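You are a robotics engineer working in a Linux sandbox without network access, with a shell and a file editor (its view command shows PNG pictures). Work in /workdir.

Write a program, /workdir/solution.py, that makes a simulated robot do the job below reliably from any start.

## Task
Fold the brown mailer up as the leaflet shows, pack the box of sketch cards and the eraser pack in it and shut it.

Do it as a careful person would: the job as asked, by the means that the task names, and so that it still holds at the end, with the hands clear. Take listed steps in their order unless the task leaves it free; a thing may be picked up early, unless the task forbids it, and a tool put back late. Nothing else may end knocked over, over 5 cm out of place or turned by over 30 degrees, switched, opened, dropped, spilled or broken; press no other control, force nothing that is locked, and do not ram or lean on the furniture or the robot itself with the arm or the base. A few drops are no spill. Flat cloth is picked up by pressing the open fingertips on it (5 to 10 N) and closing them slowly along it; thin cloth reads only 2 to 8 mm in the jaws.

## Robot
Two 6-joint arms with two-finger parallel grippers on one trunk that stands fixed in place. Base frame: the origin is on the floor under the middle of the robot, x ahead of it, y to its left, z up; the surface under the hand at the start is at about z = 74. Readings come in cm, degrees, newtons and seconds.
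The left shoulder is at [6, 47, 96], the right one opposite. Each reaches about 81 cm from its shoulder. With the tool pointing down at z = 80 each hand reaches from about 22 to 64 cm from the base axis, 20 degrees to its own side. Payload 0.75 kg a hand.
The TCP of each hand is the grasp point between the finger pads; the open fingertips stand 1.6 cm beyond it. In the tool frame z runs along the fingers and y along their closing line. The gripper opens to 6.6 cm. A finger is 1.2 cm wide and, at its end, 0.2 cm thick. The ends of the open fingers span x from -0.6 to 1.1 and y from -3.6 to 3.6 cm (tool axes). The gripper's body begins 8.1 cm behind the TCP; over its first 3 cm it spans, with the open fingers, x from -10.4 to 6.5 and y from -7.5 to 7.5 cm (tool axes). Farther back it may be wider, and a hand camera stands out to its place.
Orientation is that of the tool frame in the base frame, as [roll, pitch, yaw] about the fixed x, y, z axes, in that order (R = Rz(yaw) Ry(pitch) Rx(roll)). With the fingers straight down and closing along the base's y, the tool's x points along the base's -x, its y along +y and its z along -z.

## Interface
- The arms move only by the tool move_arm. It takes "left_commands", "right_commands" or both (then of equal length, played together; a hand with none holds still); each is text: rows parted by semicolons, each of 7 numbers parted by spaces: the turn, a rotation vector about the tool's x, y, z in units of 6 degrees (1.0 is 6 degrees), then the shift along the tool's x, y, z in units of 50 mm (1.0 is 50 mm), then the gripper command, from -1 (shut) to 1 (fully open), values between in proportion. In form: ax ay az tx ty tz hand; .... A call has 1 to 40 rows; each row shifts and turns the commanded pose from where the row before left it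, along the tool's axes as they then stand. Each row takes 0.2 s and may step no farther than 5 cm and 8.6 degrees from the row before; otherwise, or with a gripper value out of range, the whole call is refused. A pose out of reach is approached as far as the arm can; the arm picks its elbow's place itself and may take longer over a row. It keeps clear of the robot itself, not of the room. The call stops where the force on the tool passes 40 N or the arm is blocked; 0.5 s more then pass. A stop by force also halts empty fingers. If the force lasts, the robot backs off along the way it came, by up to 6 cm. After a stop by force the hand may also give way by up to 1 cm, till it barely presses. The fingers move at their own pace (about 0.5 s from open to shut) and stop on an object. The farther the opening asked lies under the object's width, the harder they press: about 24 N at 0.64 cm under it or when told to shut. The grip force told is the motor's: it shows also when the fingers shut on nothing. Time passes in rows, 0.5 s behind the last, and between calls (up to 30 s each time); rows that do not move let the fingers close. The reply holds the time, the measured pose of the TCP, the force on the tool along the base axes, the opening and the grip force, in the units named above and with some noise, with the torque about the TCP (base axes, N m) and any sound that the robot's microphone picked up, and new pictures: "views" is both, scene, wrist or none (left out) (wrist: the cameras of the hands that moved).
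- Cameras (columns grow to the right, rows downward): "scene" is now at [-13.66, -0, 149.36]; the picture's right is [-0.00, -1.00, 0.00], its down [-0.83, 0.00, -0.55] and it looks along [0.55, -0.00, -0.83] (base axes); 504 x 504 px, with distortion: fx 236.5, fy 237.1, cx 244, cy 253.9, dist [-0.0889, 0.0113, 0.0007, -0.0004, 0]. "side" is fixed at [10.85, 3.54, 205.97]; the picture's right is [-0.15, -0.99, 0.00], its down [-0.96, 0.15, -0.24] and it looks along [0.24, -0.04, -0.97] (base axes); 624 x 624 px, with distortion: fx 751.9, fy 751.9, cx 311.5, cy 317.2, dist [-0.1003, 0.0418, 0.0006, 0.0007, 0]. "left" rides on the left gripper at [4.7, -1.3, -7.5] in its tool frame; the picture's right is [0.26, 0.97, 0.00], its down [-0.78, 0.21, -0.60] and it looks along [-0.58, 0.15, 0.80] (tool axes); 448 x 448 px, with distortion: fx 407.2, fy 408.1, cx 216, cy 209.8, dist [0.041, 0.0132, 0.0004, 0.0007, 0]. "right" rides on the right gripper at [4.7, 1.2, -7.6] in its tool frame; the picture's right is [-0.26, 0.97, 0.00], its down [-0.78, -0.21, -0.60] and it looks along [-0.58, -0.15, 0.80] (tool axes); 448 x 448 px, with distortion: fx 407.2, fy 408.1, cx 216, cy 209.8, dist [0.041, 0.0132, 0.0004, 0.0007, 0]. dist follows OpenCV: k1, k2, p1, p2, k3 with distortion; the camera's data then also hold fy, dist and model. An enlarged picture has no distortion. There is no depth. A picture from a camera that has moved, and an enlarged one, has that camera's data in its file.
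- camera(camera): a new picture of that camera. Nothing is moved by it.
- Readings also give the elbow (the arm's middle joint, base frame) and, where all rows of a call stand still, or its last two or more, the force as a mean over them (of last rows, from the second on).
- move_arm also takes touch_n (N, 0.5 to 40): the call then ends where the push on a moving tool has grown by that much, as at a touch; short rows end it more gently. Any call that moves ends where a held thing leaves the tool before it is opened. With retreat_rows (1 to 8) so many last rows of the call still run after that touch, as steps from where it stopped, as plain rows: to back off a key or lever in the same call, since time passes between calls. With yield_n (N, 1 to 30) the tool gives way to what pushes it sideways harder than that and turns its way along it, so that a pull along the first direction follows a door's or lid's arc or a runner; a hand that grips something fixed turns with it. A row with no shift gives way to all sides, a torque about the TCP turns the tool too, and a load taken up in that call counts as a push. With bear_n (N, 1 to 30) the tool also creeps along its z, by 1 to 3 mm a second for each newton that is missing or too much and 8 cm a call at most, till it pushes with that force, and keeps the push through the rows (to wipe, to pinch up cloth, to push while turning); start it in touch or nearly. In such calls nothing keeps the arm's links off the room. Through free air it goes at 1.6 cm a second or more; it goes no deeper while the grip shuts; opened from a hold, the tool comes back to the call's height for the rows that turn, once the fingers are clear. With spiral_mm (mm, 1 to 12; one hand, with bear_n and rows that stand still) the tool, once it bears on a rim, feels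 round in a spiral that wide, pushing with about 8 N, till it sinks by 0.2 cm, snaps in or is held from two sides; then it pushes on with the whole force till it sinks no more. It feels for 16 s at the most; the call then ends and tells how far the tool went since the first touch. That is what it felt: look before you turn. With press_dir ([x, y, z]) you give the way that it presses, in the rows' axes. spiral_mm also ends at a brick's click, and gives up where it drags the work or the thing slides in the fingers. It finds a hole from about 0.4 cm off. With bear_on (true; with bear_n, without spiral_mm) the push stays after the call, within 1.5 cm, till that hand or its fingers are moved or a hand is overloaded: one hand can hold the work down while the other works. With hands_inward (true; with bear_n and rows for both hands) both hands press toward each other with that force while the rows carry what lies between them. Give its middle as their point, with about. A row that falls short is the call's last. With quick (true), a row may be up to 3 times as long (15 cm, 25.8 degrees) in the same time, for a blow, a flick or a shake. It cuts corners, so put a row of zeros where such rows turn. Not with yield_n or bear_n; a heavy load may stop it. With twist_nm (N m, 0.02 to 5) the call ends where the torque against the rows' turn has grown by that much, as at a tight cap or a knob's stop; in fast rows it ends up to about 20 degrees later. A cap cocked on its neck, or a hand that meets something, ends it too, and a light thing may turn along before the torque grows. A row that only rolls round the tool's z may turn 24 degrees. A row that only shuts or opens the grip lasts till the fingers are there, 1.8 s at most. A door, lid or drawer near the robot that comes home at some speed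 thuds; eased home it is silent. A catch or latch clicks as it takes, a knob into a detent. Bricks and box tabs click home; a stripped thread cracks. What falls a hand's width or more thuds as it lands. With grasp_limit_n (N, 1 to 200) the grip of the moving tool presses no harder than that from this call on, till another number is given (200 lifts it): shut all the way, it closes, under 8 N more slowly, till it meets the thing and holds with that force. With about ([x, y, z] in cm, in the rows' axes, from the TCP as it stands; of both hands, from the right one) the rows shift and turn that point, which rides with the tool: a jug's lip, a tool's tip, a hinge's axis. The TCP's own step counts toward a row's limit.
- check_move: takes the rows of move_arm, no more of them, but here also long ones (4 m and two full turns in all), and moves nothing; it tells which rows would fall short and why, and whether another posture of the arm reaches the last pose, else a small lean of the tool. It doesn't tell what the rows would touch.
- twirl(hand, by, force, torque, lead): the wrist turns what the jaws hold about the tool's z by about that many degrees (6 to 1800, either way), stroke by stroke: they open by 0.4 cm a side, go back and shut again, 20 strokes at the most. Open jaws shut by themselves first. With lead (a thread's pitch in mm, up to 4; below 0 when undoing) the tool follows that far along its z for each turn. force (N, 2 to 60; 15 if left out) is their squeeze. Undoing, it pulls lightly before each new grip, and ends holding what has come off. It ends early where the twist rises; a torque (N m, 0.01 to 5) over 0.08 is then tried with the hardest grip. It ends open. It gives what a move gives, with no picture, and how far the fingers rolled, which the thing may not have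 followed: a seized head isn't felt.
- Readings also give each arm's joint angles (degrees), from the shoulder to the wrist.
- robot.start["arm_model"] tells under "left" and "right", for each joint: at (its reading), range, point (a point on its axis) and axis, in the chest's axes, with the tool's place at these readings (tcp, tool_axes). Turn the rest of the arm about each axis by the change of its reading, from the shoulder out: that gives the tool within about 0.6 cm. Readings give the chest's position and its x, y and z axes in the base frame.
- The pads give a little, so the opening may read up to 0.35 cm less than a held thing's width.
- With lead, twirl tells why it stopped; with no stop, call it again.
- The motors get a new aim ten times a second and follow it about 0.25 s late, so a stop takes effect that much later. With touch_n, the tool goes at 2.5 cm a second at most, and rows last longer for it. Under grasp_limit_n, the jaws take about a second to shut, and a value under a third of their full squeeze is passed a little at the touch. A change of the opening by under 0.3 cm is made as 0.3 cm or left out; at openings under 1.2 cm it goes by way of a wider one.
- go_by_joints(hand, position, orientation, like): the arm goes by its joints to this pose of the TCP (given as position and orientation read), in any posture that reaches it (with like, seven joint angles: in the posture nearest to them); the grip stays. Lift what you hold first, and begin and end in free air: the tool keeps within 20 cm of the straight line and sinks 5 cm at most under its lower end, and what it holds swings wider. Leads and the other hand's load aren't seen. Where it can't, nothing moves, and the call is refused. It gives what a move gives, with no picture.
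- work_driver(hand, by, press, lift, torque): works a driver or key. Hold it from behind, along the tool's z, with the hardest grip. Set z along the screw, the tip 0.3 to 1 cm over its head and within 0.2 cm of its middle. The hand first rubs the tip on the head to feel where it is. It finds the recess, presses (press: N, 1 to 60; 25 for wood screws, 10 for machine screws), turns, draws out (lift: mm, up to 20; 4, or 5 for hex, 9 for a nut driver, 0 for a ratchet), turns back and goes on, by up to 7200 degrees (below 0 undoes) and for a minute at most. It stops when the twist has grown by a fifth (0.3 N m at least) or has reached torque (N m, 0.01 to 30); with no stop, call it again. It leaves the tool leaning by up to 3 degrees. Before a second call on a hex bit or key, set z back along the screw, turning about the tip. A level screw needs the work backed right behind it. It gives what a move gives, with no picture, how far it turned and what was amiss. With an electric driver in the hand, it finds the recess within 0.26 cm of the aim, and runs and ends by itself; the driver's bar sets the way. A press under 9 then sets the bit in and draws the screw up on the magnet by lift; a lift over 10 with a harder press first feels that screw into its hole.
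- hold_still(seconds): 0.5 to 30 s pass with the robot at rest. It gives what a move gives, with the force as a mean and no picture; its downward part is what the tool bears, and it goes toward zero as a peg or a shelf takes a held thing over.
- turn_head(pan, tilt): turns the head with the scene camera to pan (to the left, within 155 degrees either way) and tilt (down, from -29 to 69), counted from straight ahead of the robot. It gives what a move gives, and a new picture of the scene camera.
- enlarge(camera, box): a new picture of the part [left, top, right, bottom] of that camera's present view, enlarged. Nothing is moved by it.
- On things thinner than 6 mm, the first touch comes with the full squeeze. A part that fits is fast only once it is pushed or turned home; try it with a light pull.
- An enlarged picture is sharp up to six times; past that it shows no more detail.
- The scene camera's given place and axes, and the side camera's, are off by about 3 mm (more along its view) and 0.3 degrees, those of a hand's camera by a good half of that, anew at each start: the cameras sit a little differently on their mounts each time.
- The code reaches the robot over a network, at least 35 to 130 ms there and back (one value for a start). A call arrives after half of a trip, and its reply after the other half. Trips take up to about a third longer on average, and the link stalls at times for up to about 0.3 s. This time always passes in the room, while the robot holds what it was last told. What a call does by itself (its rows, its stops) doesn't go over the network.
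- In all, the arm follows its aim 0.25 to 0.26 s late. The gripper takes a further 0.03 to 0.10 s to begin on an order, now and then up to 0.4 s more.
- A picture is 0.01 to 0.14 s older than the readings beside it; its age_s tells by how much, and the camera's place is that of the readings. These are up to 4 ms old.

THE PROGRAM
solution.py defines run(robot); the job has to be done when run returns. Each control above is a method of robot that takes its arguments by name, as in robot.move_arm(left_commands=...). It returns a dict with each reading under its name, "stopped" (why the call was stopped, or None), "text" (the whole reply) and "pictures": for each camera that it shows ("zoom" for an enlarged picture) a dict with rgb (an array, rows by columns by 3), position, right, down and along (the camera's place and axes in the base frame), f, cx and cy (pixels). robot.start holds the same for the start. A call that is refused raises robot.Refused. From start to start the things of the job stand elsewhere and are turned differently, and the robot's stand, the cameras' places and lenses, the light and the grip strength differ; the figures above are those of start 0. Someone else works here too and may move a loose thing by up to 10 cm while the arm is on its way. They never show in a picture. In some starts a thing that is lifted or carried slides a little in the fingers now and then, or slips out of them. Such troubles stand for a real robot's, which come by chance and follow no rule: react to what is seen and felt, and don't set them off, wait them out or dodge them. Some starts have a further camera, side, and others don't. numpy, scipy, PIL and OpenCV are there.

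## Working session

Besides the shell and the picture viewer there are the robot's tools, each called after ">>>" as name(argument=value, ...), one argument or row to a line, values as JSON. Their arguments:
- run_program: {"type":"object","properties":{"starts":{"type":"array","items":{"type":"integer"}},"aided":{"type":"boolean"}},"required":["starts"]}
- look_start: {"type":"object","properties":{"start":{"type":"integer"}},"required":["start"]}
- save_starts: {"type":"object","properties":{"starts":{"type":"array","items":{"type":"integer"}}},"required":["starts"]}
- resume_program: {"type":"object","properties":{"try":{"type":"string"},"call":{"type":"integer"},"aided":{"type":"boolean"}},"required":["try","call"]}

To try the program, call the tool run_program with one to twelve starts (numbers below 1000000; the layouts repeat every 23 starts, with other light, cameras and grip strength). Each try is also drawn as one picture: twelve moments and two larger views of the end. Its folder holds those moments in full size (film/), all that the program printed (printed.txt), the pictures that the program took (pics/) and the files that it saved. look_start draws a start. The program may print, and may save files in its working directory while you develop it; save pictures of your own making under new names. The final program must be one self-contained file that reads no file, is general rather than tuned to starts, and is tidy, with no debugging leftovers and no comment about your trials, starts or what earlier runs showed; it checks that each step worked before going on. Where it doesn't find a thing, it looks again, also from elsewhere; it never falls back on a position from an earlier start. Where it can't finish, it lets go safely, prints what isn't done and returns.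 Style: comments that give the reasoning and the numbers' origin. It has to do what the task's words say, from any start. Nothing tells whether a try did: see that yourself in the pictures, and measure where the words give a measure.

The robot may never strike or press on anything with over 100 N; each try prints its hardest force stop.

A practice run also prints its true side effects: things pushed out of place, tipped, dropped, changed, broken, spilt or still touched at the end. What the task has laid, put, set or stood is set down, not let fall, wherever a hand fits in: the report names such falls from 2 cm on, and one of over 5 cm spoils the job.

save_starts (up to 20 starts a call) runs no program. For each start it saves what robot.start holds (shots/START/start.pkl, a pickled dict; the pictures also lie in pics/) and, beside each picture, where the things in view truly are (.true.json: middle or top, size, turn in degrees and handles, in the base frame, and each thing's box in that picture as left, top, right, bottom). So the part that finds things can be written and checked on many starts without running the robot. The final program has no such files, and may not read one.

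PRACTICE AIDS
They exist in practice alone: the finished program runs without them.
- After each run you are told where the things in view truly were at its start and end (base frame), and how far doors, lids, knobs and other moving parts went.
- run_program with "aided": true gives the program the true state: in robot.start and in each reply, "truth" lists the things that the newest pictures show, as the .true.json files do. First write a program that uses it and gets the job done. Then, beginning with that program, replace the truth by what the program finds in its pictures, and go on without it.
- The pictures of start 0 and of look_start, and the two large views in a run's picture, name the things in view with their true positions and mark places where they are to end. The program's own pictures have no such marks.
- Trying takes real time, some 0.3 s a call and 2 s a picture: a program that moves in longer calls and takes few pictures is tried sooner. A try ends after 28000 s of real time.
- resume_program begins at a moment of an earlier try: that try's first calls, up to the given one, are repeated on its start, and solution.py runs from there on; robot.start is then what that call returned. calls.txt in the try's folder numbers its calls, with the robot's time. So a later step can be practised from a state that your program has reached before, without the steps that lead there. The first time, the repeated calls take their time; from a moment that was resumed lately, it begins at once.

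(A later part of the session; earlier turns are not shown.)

```bash
cd /workdir; cat src/j_job.py src/z_run.py src/e_setup.py
```

```text
# ---------------------------------------------------------------------------
# The job, in the leaflet's order
# ---------------------------------------------------------------------------

WORK_X = 39.5           # here the hands clear both the robot's plate and the easel
SHUTTING_PLACE = flat_pose(47.5, -1.5, TABLE, 0)        # leaves the wrists room between the box and the robot


class Job(Lid):
    """Chooses each step by the shape that the mailer is seen in."""

    def until(self, done, step, creases=(), tries=7):
        """Repeat a step till a new look shows it done; creases are those that it may have moved."""
        for _ in range(tries):
            if done():
                return
            try:
                step()
            except Trouble as trouble:
                print("Looking again, as %s." % trouble)
                self.withdraw()
            self.look(creases)
        if not done():
            raise Trouble("a step did not work in %d tries" % tries)

    def station(self, x):
        """The mailer square to the robot, at the distance x."""
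        return flat_pose(x, self.lane, TABLE, 0)

    def bring(self, goal):
        """Get the mailer square to the robot, where both hands have room; tells whether it had to be moved."""
        def there():
            """After an arm has run out of room, the first check allows only about what a drag leaves."""
            shift, slew = (0.8, 2.5) if self.arms.cramped else (1.6, 4.5)
            self.arms.cramped = False
            return norm(self.M[:3, 3] - goal[:3, 3]) < shift and abs(yaw_of(self.M)) < slew

        before = self.M
        self.until(there, lambda: self.drag(goal), tries=4)
        return self.M is not before

    def clear_away(self, item):
        def waits():
            self.find(item)
            A, B = item.pose, self.waiting_place(item)
            return norm(A[:2, 3] - B[:2, 3]) < 3 and not item.on_edge

        self.until(waits, lambda: self.set_aside(item))

    def stand_wall(self, name, x, then):
        """Raise a wall at the station x and set it at the station then; both hands can take it from 55 degrees on."""
        def step():
            self.bring(self.station(x if self.angles[name] < 50 or abs(self.M[0, 3] - then) > 2 else then))
            if self.angles[name] >= 55:
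                return self.set_wall(name, self.station(then))
            if self.angles[name] < 6:
                self.pry_ear(RIGHT, name)
            self.raise_wall(RIGHT, name)

        self.until(lambda: self.angles[name] > 85, step, [name] + [(name + " ear", s) for s in SIDES])

    def fold_ears(self, side):
        def open_ears():
            return [name for name in END if self.angles[name + " ear", side] < 78]

        def step():
            self.bring(self.station(WORK_X))
            self.hold_floor(-side)
            for name in open_ears():
                self.follow()           # an ear's long lever may turn the tray about the finger that holds it
                self.fold_ear(side, name)
            self.unhold(-side)

        self.until(lambda: not open_ears(), step, [(name + " ear", side) for name in END])

    def lock_side(self, side):
        """From 27 degrees on, a side wall's edge is high enough for the hand that rolls it."""
        def step():
            self.bring(self.station(WORK_X))
            (self.lift_side if self.angles["outer", side] < 27 else self.roll_side)(side)

        self.until(lambda: self.locked(side) and self.angles["rim", side] + self.angles["inner", side] > 165,
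                   step, [("outer", side), ("inner", side)])

    def pack_item(self, item):
        def packed():
            self.find(item)
            u, v, _ = apply(inv(self.M) @ item.pose, CORNERS * item.size).T
            # It has to lie flat, and clear of where the wings and the flap come down.
            return not item.on_edge and np.abs(v).max() < 8.0 and -4.8 < u.min() and u.max() < 6.4

        def step():
            if self.bring(self.station(WORK_X)):
                self.find(item)         # it may have gone along
            self.pack(item)

        self.until(packed, step)

    def shut(self):
        def wings_held():
            return self.angles["lid"] > 18 and min(self.angles["wing", s] for s in SIDES) > 65

        def flap_inside():
            u, _, w = folded("tuck", self.angles, 27.3, 0)      # its tip
            return u > -HALF_U - 0.6 and w < 4.8

        def step():
            if flap_inside():
                self.press_again(RIGHT)
            elif wings_held():
                self.bring(SHUTTING_PLACE)
                # Beyond 62 degrees the flap can no longer swing in over the front wall.
                (self.raise_lid if self.angles["lid"] > 62 else self.tuck_in)(RIGHT)
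            elif self.angles["tuck"] < 35:
                self.bring(self.station(WORK_X))
                self.bend_flap(RIGHT)
            else:
                if norm(self.M[:3, 3] - SHUTTING_PLACE[:3, 3]) > 2:
                    self.bring(self.station(WORK_X))
                self.wings_in(SHUTTING_PLACE)

        self.until(lambda: self.angles["lid"] > 87 and flap_inside(), step,
                   ["lid", "tuck"] + [("wing", s) for s in SIDES], tries=9)

    def prepare(self):
        self.calibrate()
        self.survey()
        # The work stays on the robot's middle line, or right of it where the easel stands near.
        self.lane = float(np.clip(self.easel_y - 34, -5.5, 0))
        self.first_x = float(np.clip(self.M[0, 3] + 1, 32.5, 34))       # the flat lid must stop short of the leaflet

    def stages(self):
        """The things are first taken out of the way: they lie where the hands have to work."""
        items = make_items()
        return ([("finding the mailer", self.prepare)]
                + [("setting %s aside" % item.name, partial(self.clear_away, item)) for item in items]
                + [("standing the back wall up", lambda: self.stand_wall("back", self.first_x, 35.5)),
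                   ("standing the front wall up", lambda: self.stand_wall("front", WORK_X, WORK_X))]
                + [("folding the %s ears in" % NAME[s], partial(self.fold_ears, s)) for s in SIDES]
                + [("rolling the %s wall in" % NAME[s], partial(self.lock_side, s)) for s in SIDES]
                + [("packing %s" % item.name, partial(self.pack_item, item)) for item in items]
                + [("shutting the lid", self.shut)])


def run(robot):
    job = Job(robot)
    stages = job.stages()
    for k, (_, stage) in enumerate(stages):
        try:
            stage()
        except Exception as trouble:        # whatever it is, the hands have to let go and get clear
                job.withdraw()
            print("Stopped, as %s. Not done: %s." % (trouble, "; ".join(what for what, _ in stages[k:])))
            return
    print("The mailer is folded, packed and shut.")
# ---------------------------------------------------------------------------
# Getting about, and calibrating on the flat blank
# ---------------------------------------------------------------------------

HEAD = 0                # stands for the scene camera, as a side does for a hand's camera
ENOUGH_EDGE = 80        # points on the blank's edge that make a view worth using: some 28 cm of it


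class Setup:
    """What is known of the robot and the mailer, and the motions that all steps share."""

    def __init__(self, robot):
        self.robot = robot
        self.arms = Arms(robot)
        self.M = None                   # the mailer's pose
        self.angles = {name: 0.0 for name in PANELS if name != "floor"}     # its creases' angles
        self.latched = set()            # the sides whose walls were felt to be home
        self.head_fix = np.eye(4)       # the scene camera's true pose in the frame of its given one
        self.palettes = {}              # by camera

    def place(self, side, u, v, w, R):
        """A hand pose in the mailer's frame; v counts toward the given side."""
        return self.M @ pose([u, side * v, w], R)

    def along(self, side, u, v, w):
        """A vector in the mailer's frame; v counts toward the given side."""
        return self.M[:3, :3] @ [u, side * v, w]

    def parked(self, side):
        """Here a hand hides nothing of the work from the scene camera."""
        return pose([32, side * 27, 104], aim(side, 10, 0, -60))

    def park(self, *sides):
        self.arms.move({s: self.arms[s].swing(self.parked(s)) for s in sides or SIDES})

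    def leave(self, ways, **options):
        """Go by some waypoints to the parking places, without turning the hands further."""
        self.arms.move({s: way + [pose(self.parked(s)[:3, 3], way[-1][:3, :3])] for s, way in ways.items()}, **options)

    def come(self, ways, opening):
        """Turn each hand at its parking place, then go through its waypoints, which lie in free air."""
        self.arms.settle(*ways)
        turns = {s: self.arms[s].swing(pose(self.parked(s)[:3, 3], ways[s][0][:3, :3])) for s in ways}
        count = max(map(len, turns.values()))
        self.arms.move({s: turns[s] + turns[s][-1:] * (count - len(turns[s])) + ways[s] for s in ways},
                       grip={s: opening for s in ways}, free=True)
        self.expect_at(*ways)
        self.expect_unmoved()

    def expect_at(self, *sides, within=1.0):
        """In free air a hand ends within 4 mm of its goal; one that is much farther off has met something."""
        for s in sides:
            if norm(self.arms[s].lag) > within:
                raise Trouble("the %s hand did not get where it was meant to" % NAME[s])

    def pinch(self, *sides):
        """Shut the fingers on a panel."""
        self.arms.move({}, grip={s: 0 for s in sides}, rest=2)
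        self.expect_card(*sides)

    def expect_card(self, *sides):
        """The board reads a little thinner than it is, or thicker while it lies askew; empty fingers read 0."""
        if not all(0.1 < self.arms[s].width < 1.0 for s in sides):
            raise Trouble("a hand has no hold of the board")

    def hold(self, side, T, opening=0.0, force=14):
        """Hold the mailer down with the fingertips at T; the friction of 14 N outweighs what folding takes."""
        self.come({side: [shifted(T, 9 * Z), shifted(T, 1.2 * Z)]}, opening)
        self.arms.move({side: [T, T]}, push={side: [0 * Z, -force * Z]}, speed=0.6)
        self.expect_at(side)

    def hold_rim(self, side, u, v):
        """Hold the box down on a side wall; the fingers come in from outside, past the wing."""
        T = self.place(side, u, v, RIM_TOP, aim(side, 20, -3, 90))
        self.come({side: [shifted(T, self.along(side, 0, 4, 6)), shifted(T, self.along(side, 0, 1, 1))]}, 0)
        self.arms.move({side: [shifted(T, 0.6 * Z), T, T]}, push={side: [0 * Z, 0 * Z, -15 * Z]}, speed=0.5)
        self.expect_at(side)

    def unhold(self, side):
        T = self.arms[side].goal
        self.leave({side: [T, shifted(T, 1.2 * Z), shifted(T, 8 * Z - 3 * T[:3, 2])]}, push={side: 0 * Z})

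    def withdraw(self):
        """After a mishap: stop pushing, let go, back out and park; a hand that holds the mailer down goes last."""
        if self.arms.carrying:
            with contextlib.suppress(Trouble):
                self.lower_load()
        for s in sorted(SIDES, key=lambda s: norm(self.arms[s].push)):
            hand = self.arms[s]
            if norm(hand.now[:3, 3] - self.parked(s)[:3, 3]) < 3:
                continue
            T, loose = hand.now, min(OPEN, hand.width + 1)
            out = T @ pose(-6 * Z)
            up = shifted(out, max(0, TABLE + 20 - out[2, 3]) * Z)       # over the open lid
            for way, grip in (([T, T], [hand.opening, loose]), (out, loose), (up, loose)):
                with contextlib.suppress(Trouble):
                    self.arms.move({s: way}, grip={s: grip}, push={s: 0 * Z}, speed=1.2, grasp_limit_n=200)
            with contextlib.suppress(Trouble):
                self.leave({s: [hand.goal]})
        self.park()
        self.arms.settle(*SIDES)

    def lower_load(self):
        """Lower a carried thing till it rests on something, unless it has left the fingers."""
        hand, self.arms.carrying = self.arms[self.arms.carrying], None
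        while hand.width > 3 and hand.lag[2] > -0.5 and hand.goal[2, 3] > TABLE + 0.7:
            self.arms.move({hand.side: shifted(hand.goal, -0.6 * Z)}, rest=1)

    def zoom(self, points, margin):
        """An enlarged scene picture of some points, with a margin in cm round them."""
        px = self.head.project(np.reshape(points, (-1, 3)))
        low, high = px.min(0), px.max(0)
        half = (high - low).max() / 2 + margin * self.head.f[0] / 92        # the work is some 92 cm from the camera
        half = np.clip(half, self.head.size / 12, self.head.size / 2)       # more than six times shows no more
        x, y = np.clip((low + high) / 2, half, self.head.size - half)
        box = [int(round(n)) for n in (x - half, y - half, x + half, y + half)]
        view = View(self.robot.enlarge(camera="scene", box=box)["pictures"]["zoom"])
        view.pose = view.given @ self.head_fix
        return view

    def overview(self):
        """A picture of all the table that the hands can reach."""
        return self.zoom([47, 0, TABLE], 56)

    def hand_view(self, side, reply=None):
        """The picture of a hand's camera from a reply, or a new one, with the camera's true pose."""
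        hand = self.arms[side]
        reply = reply or self.robot.camera(camera=hand.name)
        view = View(reply["pictures"][hand.name])
        view.q, view.on_hand = hand.q_read, inv(hand.reading) @ view.given
        view.pose = hand.now @ view.on_hand @ hand.mount
        return view

    def find_blank(self):
        """Clear the view and seek the flat blank's outline; where it is not seen, turn the head and look wider."""
        self.arms.move({s: shifted(self.arms[s].now, max(0, TABLE + 26 - self.arms[s].now[2, 3]) * Z) for s in SIDES},
                       grip={s: OPEN for s in SIDES})
        self.park()
        self.arms.settle(*SIDES)
        for tilt, margin in ((54, 42), (62, 56), (44, 56)):
            self.head = View(self.robot.turn_head(pan=0, tilt=tilt)["pictures"]["scene"])
            view = self.zoom([42, 0, TABLE], margin)
            card = from_above(view, Palette(view).card(view))
            self.M, score = seek(card, [outline for _, outline in OUTLINES], range(-90, 91, 3))
            if score > 0.6:
                return
        raise Trouble("the flat mailer was not found")

    def measure_blank(self):
        """Refine the flat blank's pose in a scene picture; returns the view and the edges found in it."""
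        view = self.zoom(apply(self.M, [7, 0, 0]), 25)
        P, px, n = blank_edges(view, self.M, slide=15)
        if len(P) > ENOUGH_EDGE:
            fit = least_squares(lambda x: ((view.project(apply(moved(self.M, x), P)) - px) * n).sum(1), np.zeros(3),
                                loss="cauchy")
            self.M = moved(self.M, fit.x)
        return view, (P, px, n)

    def hand_shots(self, side):
        """Views of the blank, with its edges in them, from six postures that differ as much as the work's will."""
        shots = []
        for u, v, height, out, back, spin in (
                (2, 9, 21, 8, -5, 25), (4, 6, 15, 32, -12, -25), (1, 5, 22, 5, 0, -55),
                (0, 6, 12, 15, -22, -95), (-2, 8, 17, 20, 8, -140), (2, 9, 14, 5, 20, -100)):
            R = aim(side, out, back, spin)
            look = R @ [-0.58, 0, 0.8]          # the camera's axis; it sits 4.7 beside and 9.1 behind the fingertips
            target = self.M[:3, 3] + [u, side * v, 0]
            target[1] = side * max(side * target[1], 3)
            tip = target + look * (height + 8) / look[2] - R @ [4.7, 0, -9.1]
            tip[:2] = np.clip(tip[0], 26, 44), side * np.clip(side * tip[1], 0, 20)     # short of the easel
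            view = self.hand_view(side, self.arms.move({side: pose(tip, R)}, free=True, views="wrist"))
            edges = blank_edges(view, self.M, slide=70)         # a hand may truly stand 10 degrees off its reading
            if len(edges[0]) > ENOUGH_EDGE:
                shots.append((view, edges))
        self.park(side)
        return shots

    def calibrate(self):
        """Find the arms' joint offsets and the cameras' true poses from their views of the flat blank.

        The readings alone put the fingertips up to 2 cm off; after this, hands and cameras agree to about 2 mm.
        """
        for _ in range(3):
            self.find_blank()
            self.measure_blank()
            before, shots = self.M, {s: self.hand_shots(s) for s in SIDES}
            view, edges = self.measure_blank()
            shots[HEAD] = [(view, edges)]
            unmoved = len(edges[0]) > ENOUGH_EDGE and norm(self.M - before) < 0.2
            if unmoved and min(len(shots[s]) for s in SIDES) >= 3:
                break
        else:
            raise Trouble("the cameras got no steady view of the flat mailer")
        # The unknowns: the blank's pose, the scene camera's, and for each arm six offsets and its camera's pose.
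        part = {HEAD: slice(3, 9), LEFT: slice(9, 21), RIGHT: slice(21, 33)}
        # How far off each unknown is likely to be: the cameras as specified, the wrist's joints by some degrees.
        spread = np.r_[.3, .3, .6, .3, .3, .3, np.tile([1, .3, .3, 3, 3, 3, .15, .15, .4, .2, .2, .2], 2)]

        def misses(x):
            out = [x[3:] / spread]
            for s, views in shots.items():
                y = x[part[s]]
                for view, (P, px, n) in views:
                    camera = view.given if s == HEAD else self.arms[s].forward(view.q + y[:6]) @ view.on_hand
                    seen = view.pixels(apply(inv(camera @ nudge(y[-6:])) @ moved(self.M, x), P[::2]))
                    out.append(0.3 * ((seen - px[::2]) * n[::2]).sum(1))        # neighbours share their errors
            return np.concatenate(out)

        x = least_squares(misses, least_squares(misses, np.zeros(33), max_nfev=12).x, loss="soft_l1", max_nfev=12).x
        self.M, self.head_fix = moved(self.M, x), nudge(x[part[HEAD]])
        for s in SIDES:
            self.arms[s].offsets, self.arms[s].mount = x[part[s]][:6], nudge(x[part[s]][6:])
        self.palettes = {s: Palette(max(views, key=lambda shot: len(shot[1][0]))[0]) for s, views in shots.items()}
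```

```bash
cd /workdir; grep -n "" runs/087_start96/log.txt | sed -n 1,175p | cut -c1-190 | tail -130
```

```text
46:  #44 slide:1744<set_aside | l 14.8 29.2 1.9 lag -0.1 -0.1 -0.1 F -3 -0 8 o0.00
47:  #45 slide:1745<set_aside | l 8.2 26.9 2.0 lag -0.0 -0.4 -0.2 F 6 -1 3 o0.00
48:  #46 leave:927<unhold | l -19.9 25.9 30.5 lag 0.3 -0.0 -0.5 F 2 -0 1 o0.00
49:LOOK #47 t90 (35.84 -5.23 -30.3) err (0.00 0.00 -0.1) tilt 0 misfit [1.1] 
50:FIND the eraser pack (56.53 13.73 -66.0) in M (8.31 26.80 -35.7)  true (56.66 13.88 114.5) tilt 0
51:  #50 come:934<pick | l 8.9 26.8 6.1 lag -0.5 -0.1 -0.1 F 1 -1 2 o6.58
52:   >> taken
53:CLOSE (0.05 0.15 1.5)
54:  #53 pick:1702<set_aside | l 8.6 26.9 2.6 lag -0.2 -0.0 0.0 F -2 -0 2 o6.58
55:  #54 pick:1704<set_aside | l 8.5 27.0 1.0 lag -0.3 -0.2 -0.2 F 1 0 1 o6.58
56:  #55 pick:1707<set_aside | l 8.2 26.9 0.6 lag 0.1 -0.1 0.2 F -5 0 2 o3.89
57:  #56 set_aside:1784<clear_away | l -23.1 24.2 2.2 lag -0.5 -0.1 -0.2 F -2 -1 1 o3.89
58:  #57 put:1721<set_aside | l -23.0 24.3 0.9 lag -0.6 -0.2 -0.1 F -2 -1 1 o3.89
59:  #58 put:1723<set_aside | l -22.9 24.3 0.9 lag -0.7 -0.2 -0.1 F 1 -0 -1 o6.60
60:  #59 leave:927<put | l -19.7 25.8 30.1 lag 0.1 0.1 -0.1 F -4 -0 -2 o6.60
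61:LOOK #60 t119 (35.84 -5.23 -30.3) err (0.00 0.01 -0.1) tilt 0 misfit [0.8] 
62:FIND the eraser pack (28.22 27.08 -100.8) in M (-22.87 24.06 -70.5)  true (28.23 27.31 79.5) tilt 0
63:saved s2 call 62 t 119.3
64:==== stage 3
65:  #63 come:934<drag | l 4.1 12.9 1.3 lag -0.1 0.1 -0.0 F 1 -0 2 o0.00 | r 4.0 -12.7 1.4 lag 0.0 -0.3 -0.1 F 1 1 2 o0.00
66:  #65 drag:1331<bring | l 3.9 13.0 0.0 lag 0.1 0.0 0.2 F -2 1 12 o0.00 | r 3.7 -12.9 0.3 lag 0.3 -0.1 -0.0 F -0 -1 14 o0.00
67:  #66 drag:1333<bring | l -4.2 13.1 0.1 lag -0.3 -1.0 0.1 F 7 0 2 o0.00 | r 7.4 -10.3 0.3 lag 1.1 -0.0 -0.0 F -8 -8 16 o0.00
68:  #67 drag:1337<bring | l -4.8 12.2 0.1 lag -0.2 -1.2 0.1 F 4 2 2 o0.00 | r 8.1 -10.1 0.3 lag 1.3 -0.2 -0.0 F -8 -6 16 o0.00
69:  #68 leave:927<drag | l -19.7 25.9 30.4 lag 0.1 0.0 -0.4 F 0 -1 -2 o0.00 | r 7.5 -20.9 30.2 lag 0.2 0.1 -0.2 F 0 -1 -3 o0.00
70:LOOK #69 t137 (36.02 -4.65 -10.9) err (-0.02 0.03 -0.2) tilt 0 misfit [1.4] 
71:  #70 come:934<drag | l 3.9 13.1 1.1 lag 0.1 -0.1 0.1 F -2 1 2 o0.00 | r 3.9 -13.0 1.3 lag 0.1 -0.0 -0.1 F 1 1 2 o0.00
72:  #72 drag:1331<bring | l 3.8 13.0 0.0 lag 0.2 0.0 0.2 F -5 3 12 o0.00 | r 3.9 -13.0 0.3 lag 0.1 -0.0 -0.0 F -2 -2 15 o0.00
73:  #73 drag:1333<bring | l 0.2 13.2 0.1 lag -0.5 -0.9 0.1 F 6 -1 2 o0.00 | r 3.9 -12.9 0.3 lag 0.7 -0.3 -0.0 F -6 -3 15 o0.00
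74:  #74 drag:1337<bring | l -0.4 12.5 0.1 lag -0.7 -1.0 0.1 F 4 -0 2 o0.00 | r 4.1 -13.0 0.3 lag 1.0 -0.5 -0.0 F -7 -2 11 o0.00
75:  #75 drag:1337<bring | l -0.8 12.1 0.1 lag -0.5 -0.9 0.2 F 4 -0 2 o0.00 | r 4.4 -13.1 0.3 lag 1.1 -0.6 -0.0 F -7 -1 11 o0.00
76:  #76 leave:927<drag | l -10.0 30.3 30.4 lag 0.1 0.0 -0.4 F -0 -1 -2 o0.00 | r 0.1 -22.9 30.0 lag 0.2 0.2 -0.0 F -0 0 -3 o0.00
77:LOOK #77 t152 (35.91 -4.88 -8.2) err (-0.03 0.03 -0.1) tilt 0 misfit [1.0] 
78:  #78 come:934<drag | l 4.2 13.1 1.3 lag -0.2 -0.1 -0.1 F 1 1 3 o0.00 | r 3.9 -13.0 0.9 lag 0.1 -0.0 0.4 F 1 1 1 o0.00
79:  #80 drag:1331<bring | l 4.0 13.1 0.1 lag 0.0 -0.1 0.2 F -2 2 8 o0.00 | r 3.8 -13.1 0.3 lag 0.2 0.1 -0.0 F -2 -2 14 o0.00
80:  #81 drag:1333<bring | l 1.0 13.3 0.1 lag -0.7 -0.8 0.1 F 6 -1 3 o0.00 | r 3.8 -13.1 0.3 lag 0.2 -0.1 -0.0 F 1 3 6 o0.00
81:  #82 drag:1337<bring | l 0.4 12.8 0.1 lag -0.8 -1.0 0.2 F 4 1 2 o0.00 | r 3.8 -13.2 0.3 lag 0.2 -0.1 -0.1 F 1 3 2 o0.00
82:  #83 leave:927<drag | l -8.5 30.9 30.5 lag 0.1 0.1 -0.5 F -0 -0 -2 o0.00 | r -0.9 -22.7 30.1 lag 0.2 0.2 -0.1 F -0 -1 -2 o0.00
83:LOOK #84 t165 (35.49 -5.07 -6.3) err (0.04 0.07 -0.2) tilt 0 misfit [1.6] 
84:  #85 come:934<drag | l 3.9 13.2 1.3 lag 0.1 -0.2 -0.0 F 1 0 2 o0.00 | r 4.1 -12.8 1.1 lag -0.1 -0.2 0.2 F 1 0 1 o0.00
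85:  #87 drag:1331<bring | l 3.8 13.3 0.1 lag 0.2 -0.3 0.2 F -5 4 12 o0.00 | r 3.9 -13.0 0.3 lag 0.1 0.0 -0.0 F 1 1 7 o0.00
86:  #88 drag:1333<bring | l 1.8 13.4 0.1 lag -0.7 -0.6 0.1 F 6 -2 3 o0.00 | r 3.9 -13.0 0.3 lag 0.1 -0.0 -0.0 F 4 4 6 o0.00
87:  #89 drag:1337<bring | l 1.0 13.1 0.1 lag -0.8 -0.7 0.2 F 5 -1 2 o0.00 | r 3.9 -13.1 0.3 lag 0.1 -0.1 -0.0 F 4 3 7 o0.00
88:  #90 leave:927<drag | l -7.0 31.7 30.7 lag -0.0 -0.2 -0.7 F -1 -0 -2 o0.00 | r -1.5 -22.4 30.1 lag 0.4 0.2 -0.1 F -1 0 -3 o0.00
89:LOOK #91 t178 (35.18 -5.21 -5.2) err (0.00 0.02 -0.0) tilt 0 misfit [1.5] 
90:!! Looking again, as a step did not work in 4 tries.
91:  #92 park:923<withdraw | l -6.2 31.7 30.2 lag 0.1 0.1 -0.2 F -2 2 -2 o0.00 | r -1.4 -22.3 30.0 lag 0.2 0.4 0.0 F -3 -3 -3 o0.00
92:LOOK #93 t182 (35.18 -5.21 -5.4) err (0.00 0.02 -0.1) tilt 0 misfit [2.5] back=0 BEl=-1 BEr=0
93:  #94 come:934<drag | l 3.9 12.9 1.1 lag 0.1 0.1 0.1 F 0 0 1 o0.00 | r 3.9 -13.3 1.3 lag 0.1 0.3 -0.1 F 1 1 2 o0.00
94:  #96 drag:1331<bring | l 3.8 12.9 0.1 lag 0.2 0.1 0.2 F -1 1 12 o0.00 | r 3.6 -13.4 0.3 lag 0.4 0.4 -0.0 F -4 -6 16 o0.00
95:  #97 drag:1333<bring | l 2.4 13.5 0.1 lag -0.7 -0.6 0.2 F 5 -3 3 o0.00 | r 3.6 -13.3 0.3 lag 0.4 0.3 -0.0 F -7 -8 18 o0.00
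96:  #98 drag:1337<bring | l 1.5 13.0 0.1 lag -0.8 -0.8 0.1 F 5 -1 2 o0.00 | r 3.6 -13.3 0.3 lag 0.4 0.2 -0.0 F -3 -3 13 o0.00
97:  #99 leave:927<drag | l -6.3 31.7 30.3 lag 0.1 0.1 -0.3 F 0 -1 -2 o0.00 | r -1.3 -22.1 30.3 lag 0.1 0.1 -0.3 F 0 -0 -3 o0.00
98:LOOK #100 t198 (35.10 -5.08 -4.5) err (0.05 0.04 -0.1) tilt 0 misfit [1.4] 
99:  #101 come:934<drag | l 4.1 12.8 1.1 lag -0.1 0.2 0.2 F -1 -0 1 o0.00 | r 3.8 -13.0 1.4 lag 0.2 0.0 -0.2 F -0 -0 1 o0.00
100:  #103 drag:1331<bring | l 3.8 12.8 0.1 lag 0.2 0.2 0.2 F -1 -0 6 o0.00 | r 4.0 -12.9 0.3 lag 0.0 -0.1 -0.0 F 1 -0 11 o0.00
101:  #104 drag:1333<bring | l 2.4 13.3 0.1 lag -0.5 -0.5 0.1 F 7 -3 0 o0.00 | r 3.9 -12.9 0.3 lag 0.0 -0.2 -0.1 F 3 6 5 o0.00
102:  #105 drag:1337<bring | l 2.0 12.9 0.1 lag -0.8 -0.9 0.1 F 5 -1 3 o0.00 | r 3.9 -13.0 0.3 lag 0.0 -0.2 -0.0 F 4 4 3 o0.00
103:  #106 drag:1337<bring | l 1.6 12.5 0.1 lag -0.7 -0.9 0.1 F -1 4 5 o0.00 | r 3.9 -13.1 0.3 lag 0.1 -0.1 -0.1 F 2 3 2 o0.00
104:  #107 leave:927<drag | l -5.5 31.6 30.7 lag -0.1 0.1 -0.7 F -0 -0 -2 o0.00 | r -1.6 -22.3 30.2 lag 0.3 0.2 -0.2 F -0 -0 -3 o0.00
105:LOOK #108 t212 (34.78 -5.25 -3.3) err (0.01 0.07 -0.2) tilt 0 misfit [1.4] 
106:  #109 come:934<hold | l 8.4 6.0 1.5 lag -0.1 -0.0 -0.0 F 1 1 2 o2.99
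107:  #111 hold:958<pry_ear | l 8.4 6.1 0.3 lag -0.1 -0.1 -0.0 F -3 2 21 o2.99
108:  #112 come:934<pry_ear | r 8.0 -13.0 1.6 lag 0.0 0.0 -0.3 F 1 1 1 o4.14
109:  #113 pry_ear:1356<stand_wall | r 7.9 -12.4 0.4 lag 0.1 0.0 -0.0 F -5 -9 5 o4.23
110:  #114 pry_ear:1359<stand_wall | r 7.9 -11.3 2.9 lag 0.1 0.3 0.4 F -5 -8 3 o4.21
111:  #115 pry_ear:1361<stand_wall | r 8.0 -11.6 3.6 lag 0.0 -0.0 0.3 F 5 5 -3 o4.14
112:  #116 leave:927<pry_ear | r -1.7 -21.7 30.1 lag 0.1 -0.2 -0.1 F 2 2 0 o4.14
113:  #117 leave:927<unhold | l -4.9 32.2 30.4 lag 0.3 -0.1 -0.4 F 4 -2 2 o2.99
114:  #118 come:934<hold | l -1.0 1.7 1.5 lag -0.0 -0.3 -0.0 F -2 4 2 o6.58
115:  #120 hold:958<raise_wall | l -0.8 1.4 0.3 lag -0.2 0.0 -0.1 F 2 -1 19 o6.60
116:  #121 come:934<raise_wall | r 7.9 -14.5 2.5 lag -0.2 0.0 0.0 F -3 -1 3 o3.45
117:  #122 raise_wall:1397<stand_wall | r 8.7 -10.7 2.5 lag -0.0 0.3 0.2 F -5 -2 -1 o0.21
118:  #123 raise_wall:1405<stand_wall | r 7.7 -10.9 3.1 lag -0.1 0.4 0.4 F 7 0 -7 o0.21
119:  #124 raise_wall:1405<stand_wall | r 5.8 -11.6 3.1 lag 0.0 0.6 0.5 F 8 -2 -7 o0.18
120:  #125 raise_wall:1410<stand_wall | r 5.7 -11.6 3.0 lag 0.1 0.0 0.0 F 3 3 4 o0.18
121:  #126 leave:927<unhold | l -5.0 32.1 30.4 lag 0.4 -0.0 -0.4 F 3 -2 0 o6.58
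122:  #127 raise_wall:1412<stand_wall | r 4.4 -11.5 2.8 lag 0.1 0.0 0.1 F 2 2 -1 o0.18
123:  #129 raise_wall:1414<stand_wall | r 6.0 -11.5 3.0 lag 0.2 -0.0 0.1 F -2 -0 5 o0.18
124:  #130 raise_wall:1415<stand_wall | r 6.1 -11.6 3.0 lag 0.1 0.0 0.1 F -2 -1 2 o3.47
125:  #131 leave:927<raise_wall | r -2.0 -22.0 30.1 lag 0.5 0.1 -0.1 F -1 1 -2 o3.47
126:LOOK #132 t292 (34.94 -5.02 -5.8) err (0.01 0.03 -0.2) tilt 0 misfit [0.4] back=75 BEl=0 BEr=6
127:  #133 come:934<drag | l 0.2 13.1 1.1 lag -0.2 -0.1 0.2 F 1 -0 2 o0.00 | r -0.2 -13.2 1.1 lag 0.2 0.2 0.1 F 1 0 3 o0.00
128:  #135 drag:1331<bring | l -0.0 13.3 0.1 lag 0.0 -0.3 0.2 F -3 3 10 o0.00 | r -0.4 -13.2 0.3 lag 0.4 0.2 -0.0 F -4 -5 18 o0.00
129:  #136 drag:1333<bring | l -0.1 13.3 0.1 lag -0.6 -0.8 0.1 F 5 -2 2 o0.00 | r 0.7 -13.1 0.3 lag 1.2 -0.2 -0.0 F -9 -2 14 o0.00
130:  #137 drag:1337<bring | l -0.6 12.9 0.1 lag -0.7 -0.9 0.1 F 5 -1 2 o0.00 | r 1.5 -13.2 0.3 lag 1.3 -0.6 -0.0 F -9 -3 16 o0.00
131:  #138 drag:1337<bring | l -1.1 12.4 0.1 lag -0.3 -0.5 0.2 F 3 0 4 o0.00 | r 2.1 -13.7 0.3 lag 0.7 -0.4 -0.1 F 0 5 5 o0.00
132:  #139 leave:927<drag | l -6.5 31.4 30.4 lag 0.3 0.2 -0.4 F -1 -1 -2 o0.00 | r -1.2 -22.2 30.2 lag 0.5 0.0 -0.2 F -0 1 -3 o0.00
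133:LOOK #140 t312 (35.75 -5.32 -0.5) err (-0.01 -0.01 -0.2) tilt 0 misfit [0.4] tuck=5/-0
134:  #141 come:934<set_wall | l 7.7 15.2 7.1 lag -0.3 0.2 -0.2 F -4 2 2 o3.84 | r 7.0 -15.3 7.2 lag 0.1 0.0 -0.2 F -4 -2 3 o3.80
135:  #143 set_wall:1438<stand_wall | l 7.0 10.4 3.8 lag -0.2 -0.1 -0.1 F -4 3 1 o3.84 | r 6.8 -10.2 3.8 lag -0.0 -0.1 -0.1 F -4 -2 3 o3.80
136:  #144 pinch:947<set_wall | l 7.1 10.3 3.8 lag -0.3 -0.0 -0.1 F -3 4 3 o0.18 | r 6.9 -10.2 3.8 lag -0.2 -0.1 -0.0 F -3 -3 3 o0.18
137:  #145 set_wall:1444<stand_wall | l 7.3 10.4 3.8 lag -0.5 -0.1 -0.1 F 4 -2 -2 o0.18 | r 7.0 -10.1 3.8 lag -0.3 -0.2 -0.1 F 2 1 -0 o0.18
138:  #146 swing:1434<set_wall | l 3.0 9.8 2.7 lag -0.3 0.1 -0.5 F 1 -1 5 o0.28 | r 3.0 -9.9 2.6 lag -0.3 -0.1 -0.4 F 2 -0 7 o0.28
139:  #148 swing:1434<set_wall | l 6.1 10.2 3.9 lag -0.2 0.0 -0.1 F -5 4 4 o0.18 | r 5.9 -10.2 3.9 lag -0.0 -0.1 -0.0 F -5 -2 3 o0.18
140:  #149 set_wall:1448<stand_wall | l 6.4 10.2 4.0 lag -0.4 0.1 -0.2 F -1 1 2 o3.52 | r 5.9 -10.1 3.8 lag -0.0 -0.1 -0.0 F -4 -1 2 o3.54
141:  #150 leave:927<set_wall | l -3.7 32.4 30.8 lag 0.2 0.1 -0.8 F -0 -1 -3 o3.52 | r -3.8 -21.7 30.2 lag 0.3 0.2 -0.2 F -1 0 -3 o3.54
142:LOOK #151 t355 (35.64 -5.47 -0.8) err (0.01 0.05 -0.2) tilt 0 misfit [2.7] back=93 BEl=-18 BEr=-18
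143:saved s3 call 151 t 354.6
144:==== stage 4
145:  #152 come:934<drag | l -0.3 13.1 0.9 lag 0.3 -0.1 0.4 F -1 1 2 o0.00 | r 0.1 -12.8 1.4 lag -0.1 -0.2 -0.2 F 1 0 1 o0.00
146:  #154 drag:1331<bring | l -0.3 13.0 0.1 lag 0.3 -0.0 0.2 F -4 1 9 o0.00 | r 0.1 -13.0 0.3 lag -0.1 -0.0 -0.0 F 1 -1 13 o0.00
147:  #155 drag:1333<bring | l 3.2 13.1 0.1 lag 0.5 -0.1 0.2 F -7 6 9 o0.00 | r 2.9 -12.5 0.3 lag 1.1 -0.5 -0.0 F -10 -4 16 o0.00
148:  #156 drag:1337<bring | l 3.6 13.0 0.1 lag 0.3 -0.1 0.2 F -6 3 8 o0.00 | r 3.9 -12.6 0.3 lag 1.3 -0.9 -0.0 F -11 -1 14 o0.00
149:  #157 drag:1337<bring | l 3.6 13.0 0.1 lag 0.0 -0.0 0.2 F 4 -4 1 o0.00 | r 4.0 -12.6 0.3 lag 1.4 -1.2 -0.0 F -5 5 12 o0.00
150:  #158 leave:927<drag | l -4.4 32.5 30.3 lag 0.3 -0.1 -0.3 F -0 -0 -3 o0.00 | r -3.6 -21.7 30.2 lag 0.2 0.1 -0.2 F -1 1 -3 o0.00
151:LOOK #159 t375 (39.04 -5.18 0.7) err (-0.10 0.04 -0.2) tilt 0 misfit [3.1] Wgl=6/0
152:  #160 come:934<hold | l -7.9 6.0 1.5 lag -0.4 -0.0 -0.0 F -0 -1 2 o3.01
153:  #162 hold:958<pry_ear | l -8.1 6.0 0.3 lag -0.2 -0.0 -0.0 F -1 3 18 o3.01
154:  #163 come:934<pry_ear | r -7.9 -12.8 1.4 lag -0.1 -0.1 0.0 F 1 1 2 o4.21
155:  #164 pry_ear:1356<stand_wall | r -8.0 -12.5 0.4 lag -0.0 0.1 -0.0 F -3 -6 2 o4.28
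156:  #165 pry_ear:1359<stand_wall | r -8.0 -11.2 3.1 lag 0.0 0.3 0.2 F -1 -8 3 o4.28
157:  #166 pry_ear:1361<stand_wall | r -8.1 -11.6 3.9 lag 0.1 -0.1 0.0 F 3 5 -2 o4.21
158:  #167 leave:927<pry_ear | r -7.6 -21.7 30.0 lag 0.3 -0.1 0.0 F -1 0 -2 o4.21
159:  #168 leave:927<unhold | l -7.5 32.1 30.8 lag 0.8 0.2 -0.8 F -0 0 -2 o3.01
160:  #169 come:934<hold | l -0.9 2.5 1.3 lag -0.1 -0.2 0.2 F 0 -1 2 o6.60
161:  #171 hold:958<raise_wall | l -0.9 2.5 0.1 lag -0.1 -0.2 0.1 F 2 -3 18 o6.60
162:  #172 come:934<raise_wall | r -7.3 -14.5 2.8 lag -0.4 0.0 -0.3 F -2 -1 4 o3.52
163:  #173 raise_wall:1397<stand_wall | r -8.4 -10.8 2.4 lag -0.4 0.4 0.2 F 1 -2 -2 o0.21
164:  #174 raise_wall:1405<stand_wall | r -7.3 -10.9 3.1 lag -0.3 0.4 0.4 F -4 -1 -3 o0.18
165:  #175 raise_wall:1405<stand_wall | r -5.9 -11.0 3.2 lag 0.1 -0.0 0.1 F -7 -3 3 o0.18
166:  #176 raise_wall:1410<stand_wall | r -5.9 -11.0 3.2 lag 0.0 0.0 0.0 F -5 -5 11 o0.18
167:  #177 leave:927<unhold | l -7.0 32.2 30.3 lag 0.3 0.1 -0.3 F 2 -3 2 o6.60
168:  #178 raise_wall:1412<stand_wall | r -4.2 -10.8 2.8 lag -0.0 -0.0 -0.0 F -4 0 6 o0.18
169:  #180 raise_wall:1414<stand_wall | r -6.4 -10.9 3.2 lag -0.0 0.0 -0.0 F 2 0 0 o0.18
170:  #181 raise_wall:1415<stand_wall | r -6.5 -10.9 3.3 lag 0.1 0.0 -0.0 F 1 1 -3 o3.47
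171:  #182 leave:927<raise_wall | r -7.6 -21.9 29.8 lag 0.3 0.2 0.2 F -0 1 -3 o3.47
172:LOOK #183 t452 (38.93 -4.97 1.1) err (-0.09 0.01 -0.3) tilt 0 misfit [1.4] front=74 FEl=0 FEr=4
173:  #185 come:934<set_wall | l -7.0 15.3 7.3 lag -0.4 0.0 -0.4 F -1 2 3 o3.80 | r -7.4 -15.4 6.9 lag 0.0 0.1 -0.0 F -2 -2 2 o3.77
174:  #187 set_wall:1438<stand_wall | l -6.6 10.3 4.0 lag -0.2 0.0 -0.3 F -1 3 2 o3.80 | r -6.8 -10.2 3.7 lag 0.0 -0.1 -0.0 F -3 -1 2 o3.77
175:  #188 pinch:947<set_wall | l -6.5 10.2 4.0 lag -0.3 0.1 -0.3 F -3 6 5 o0.18 | r -6.7 -10.2 3.7 lag -0.1 -0.1 0.0 F -3 -4 4 o0.18
```

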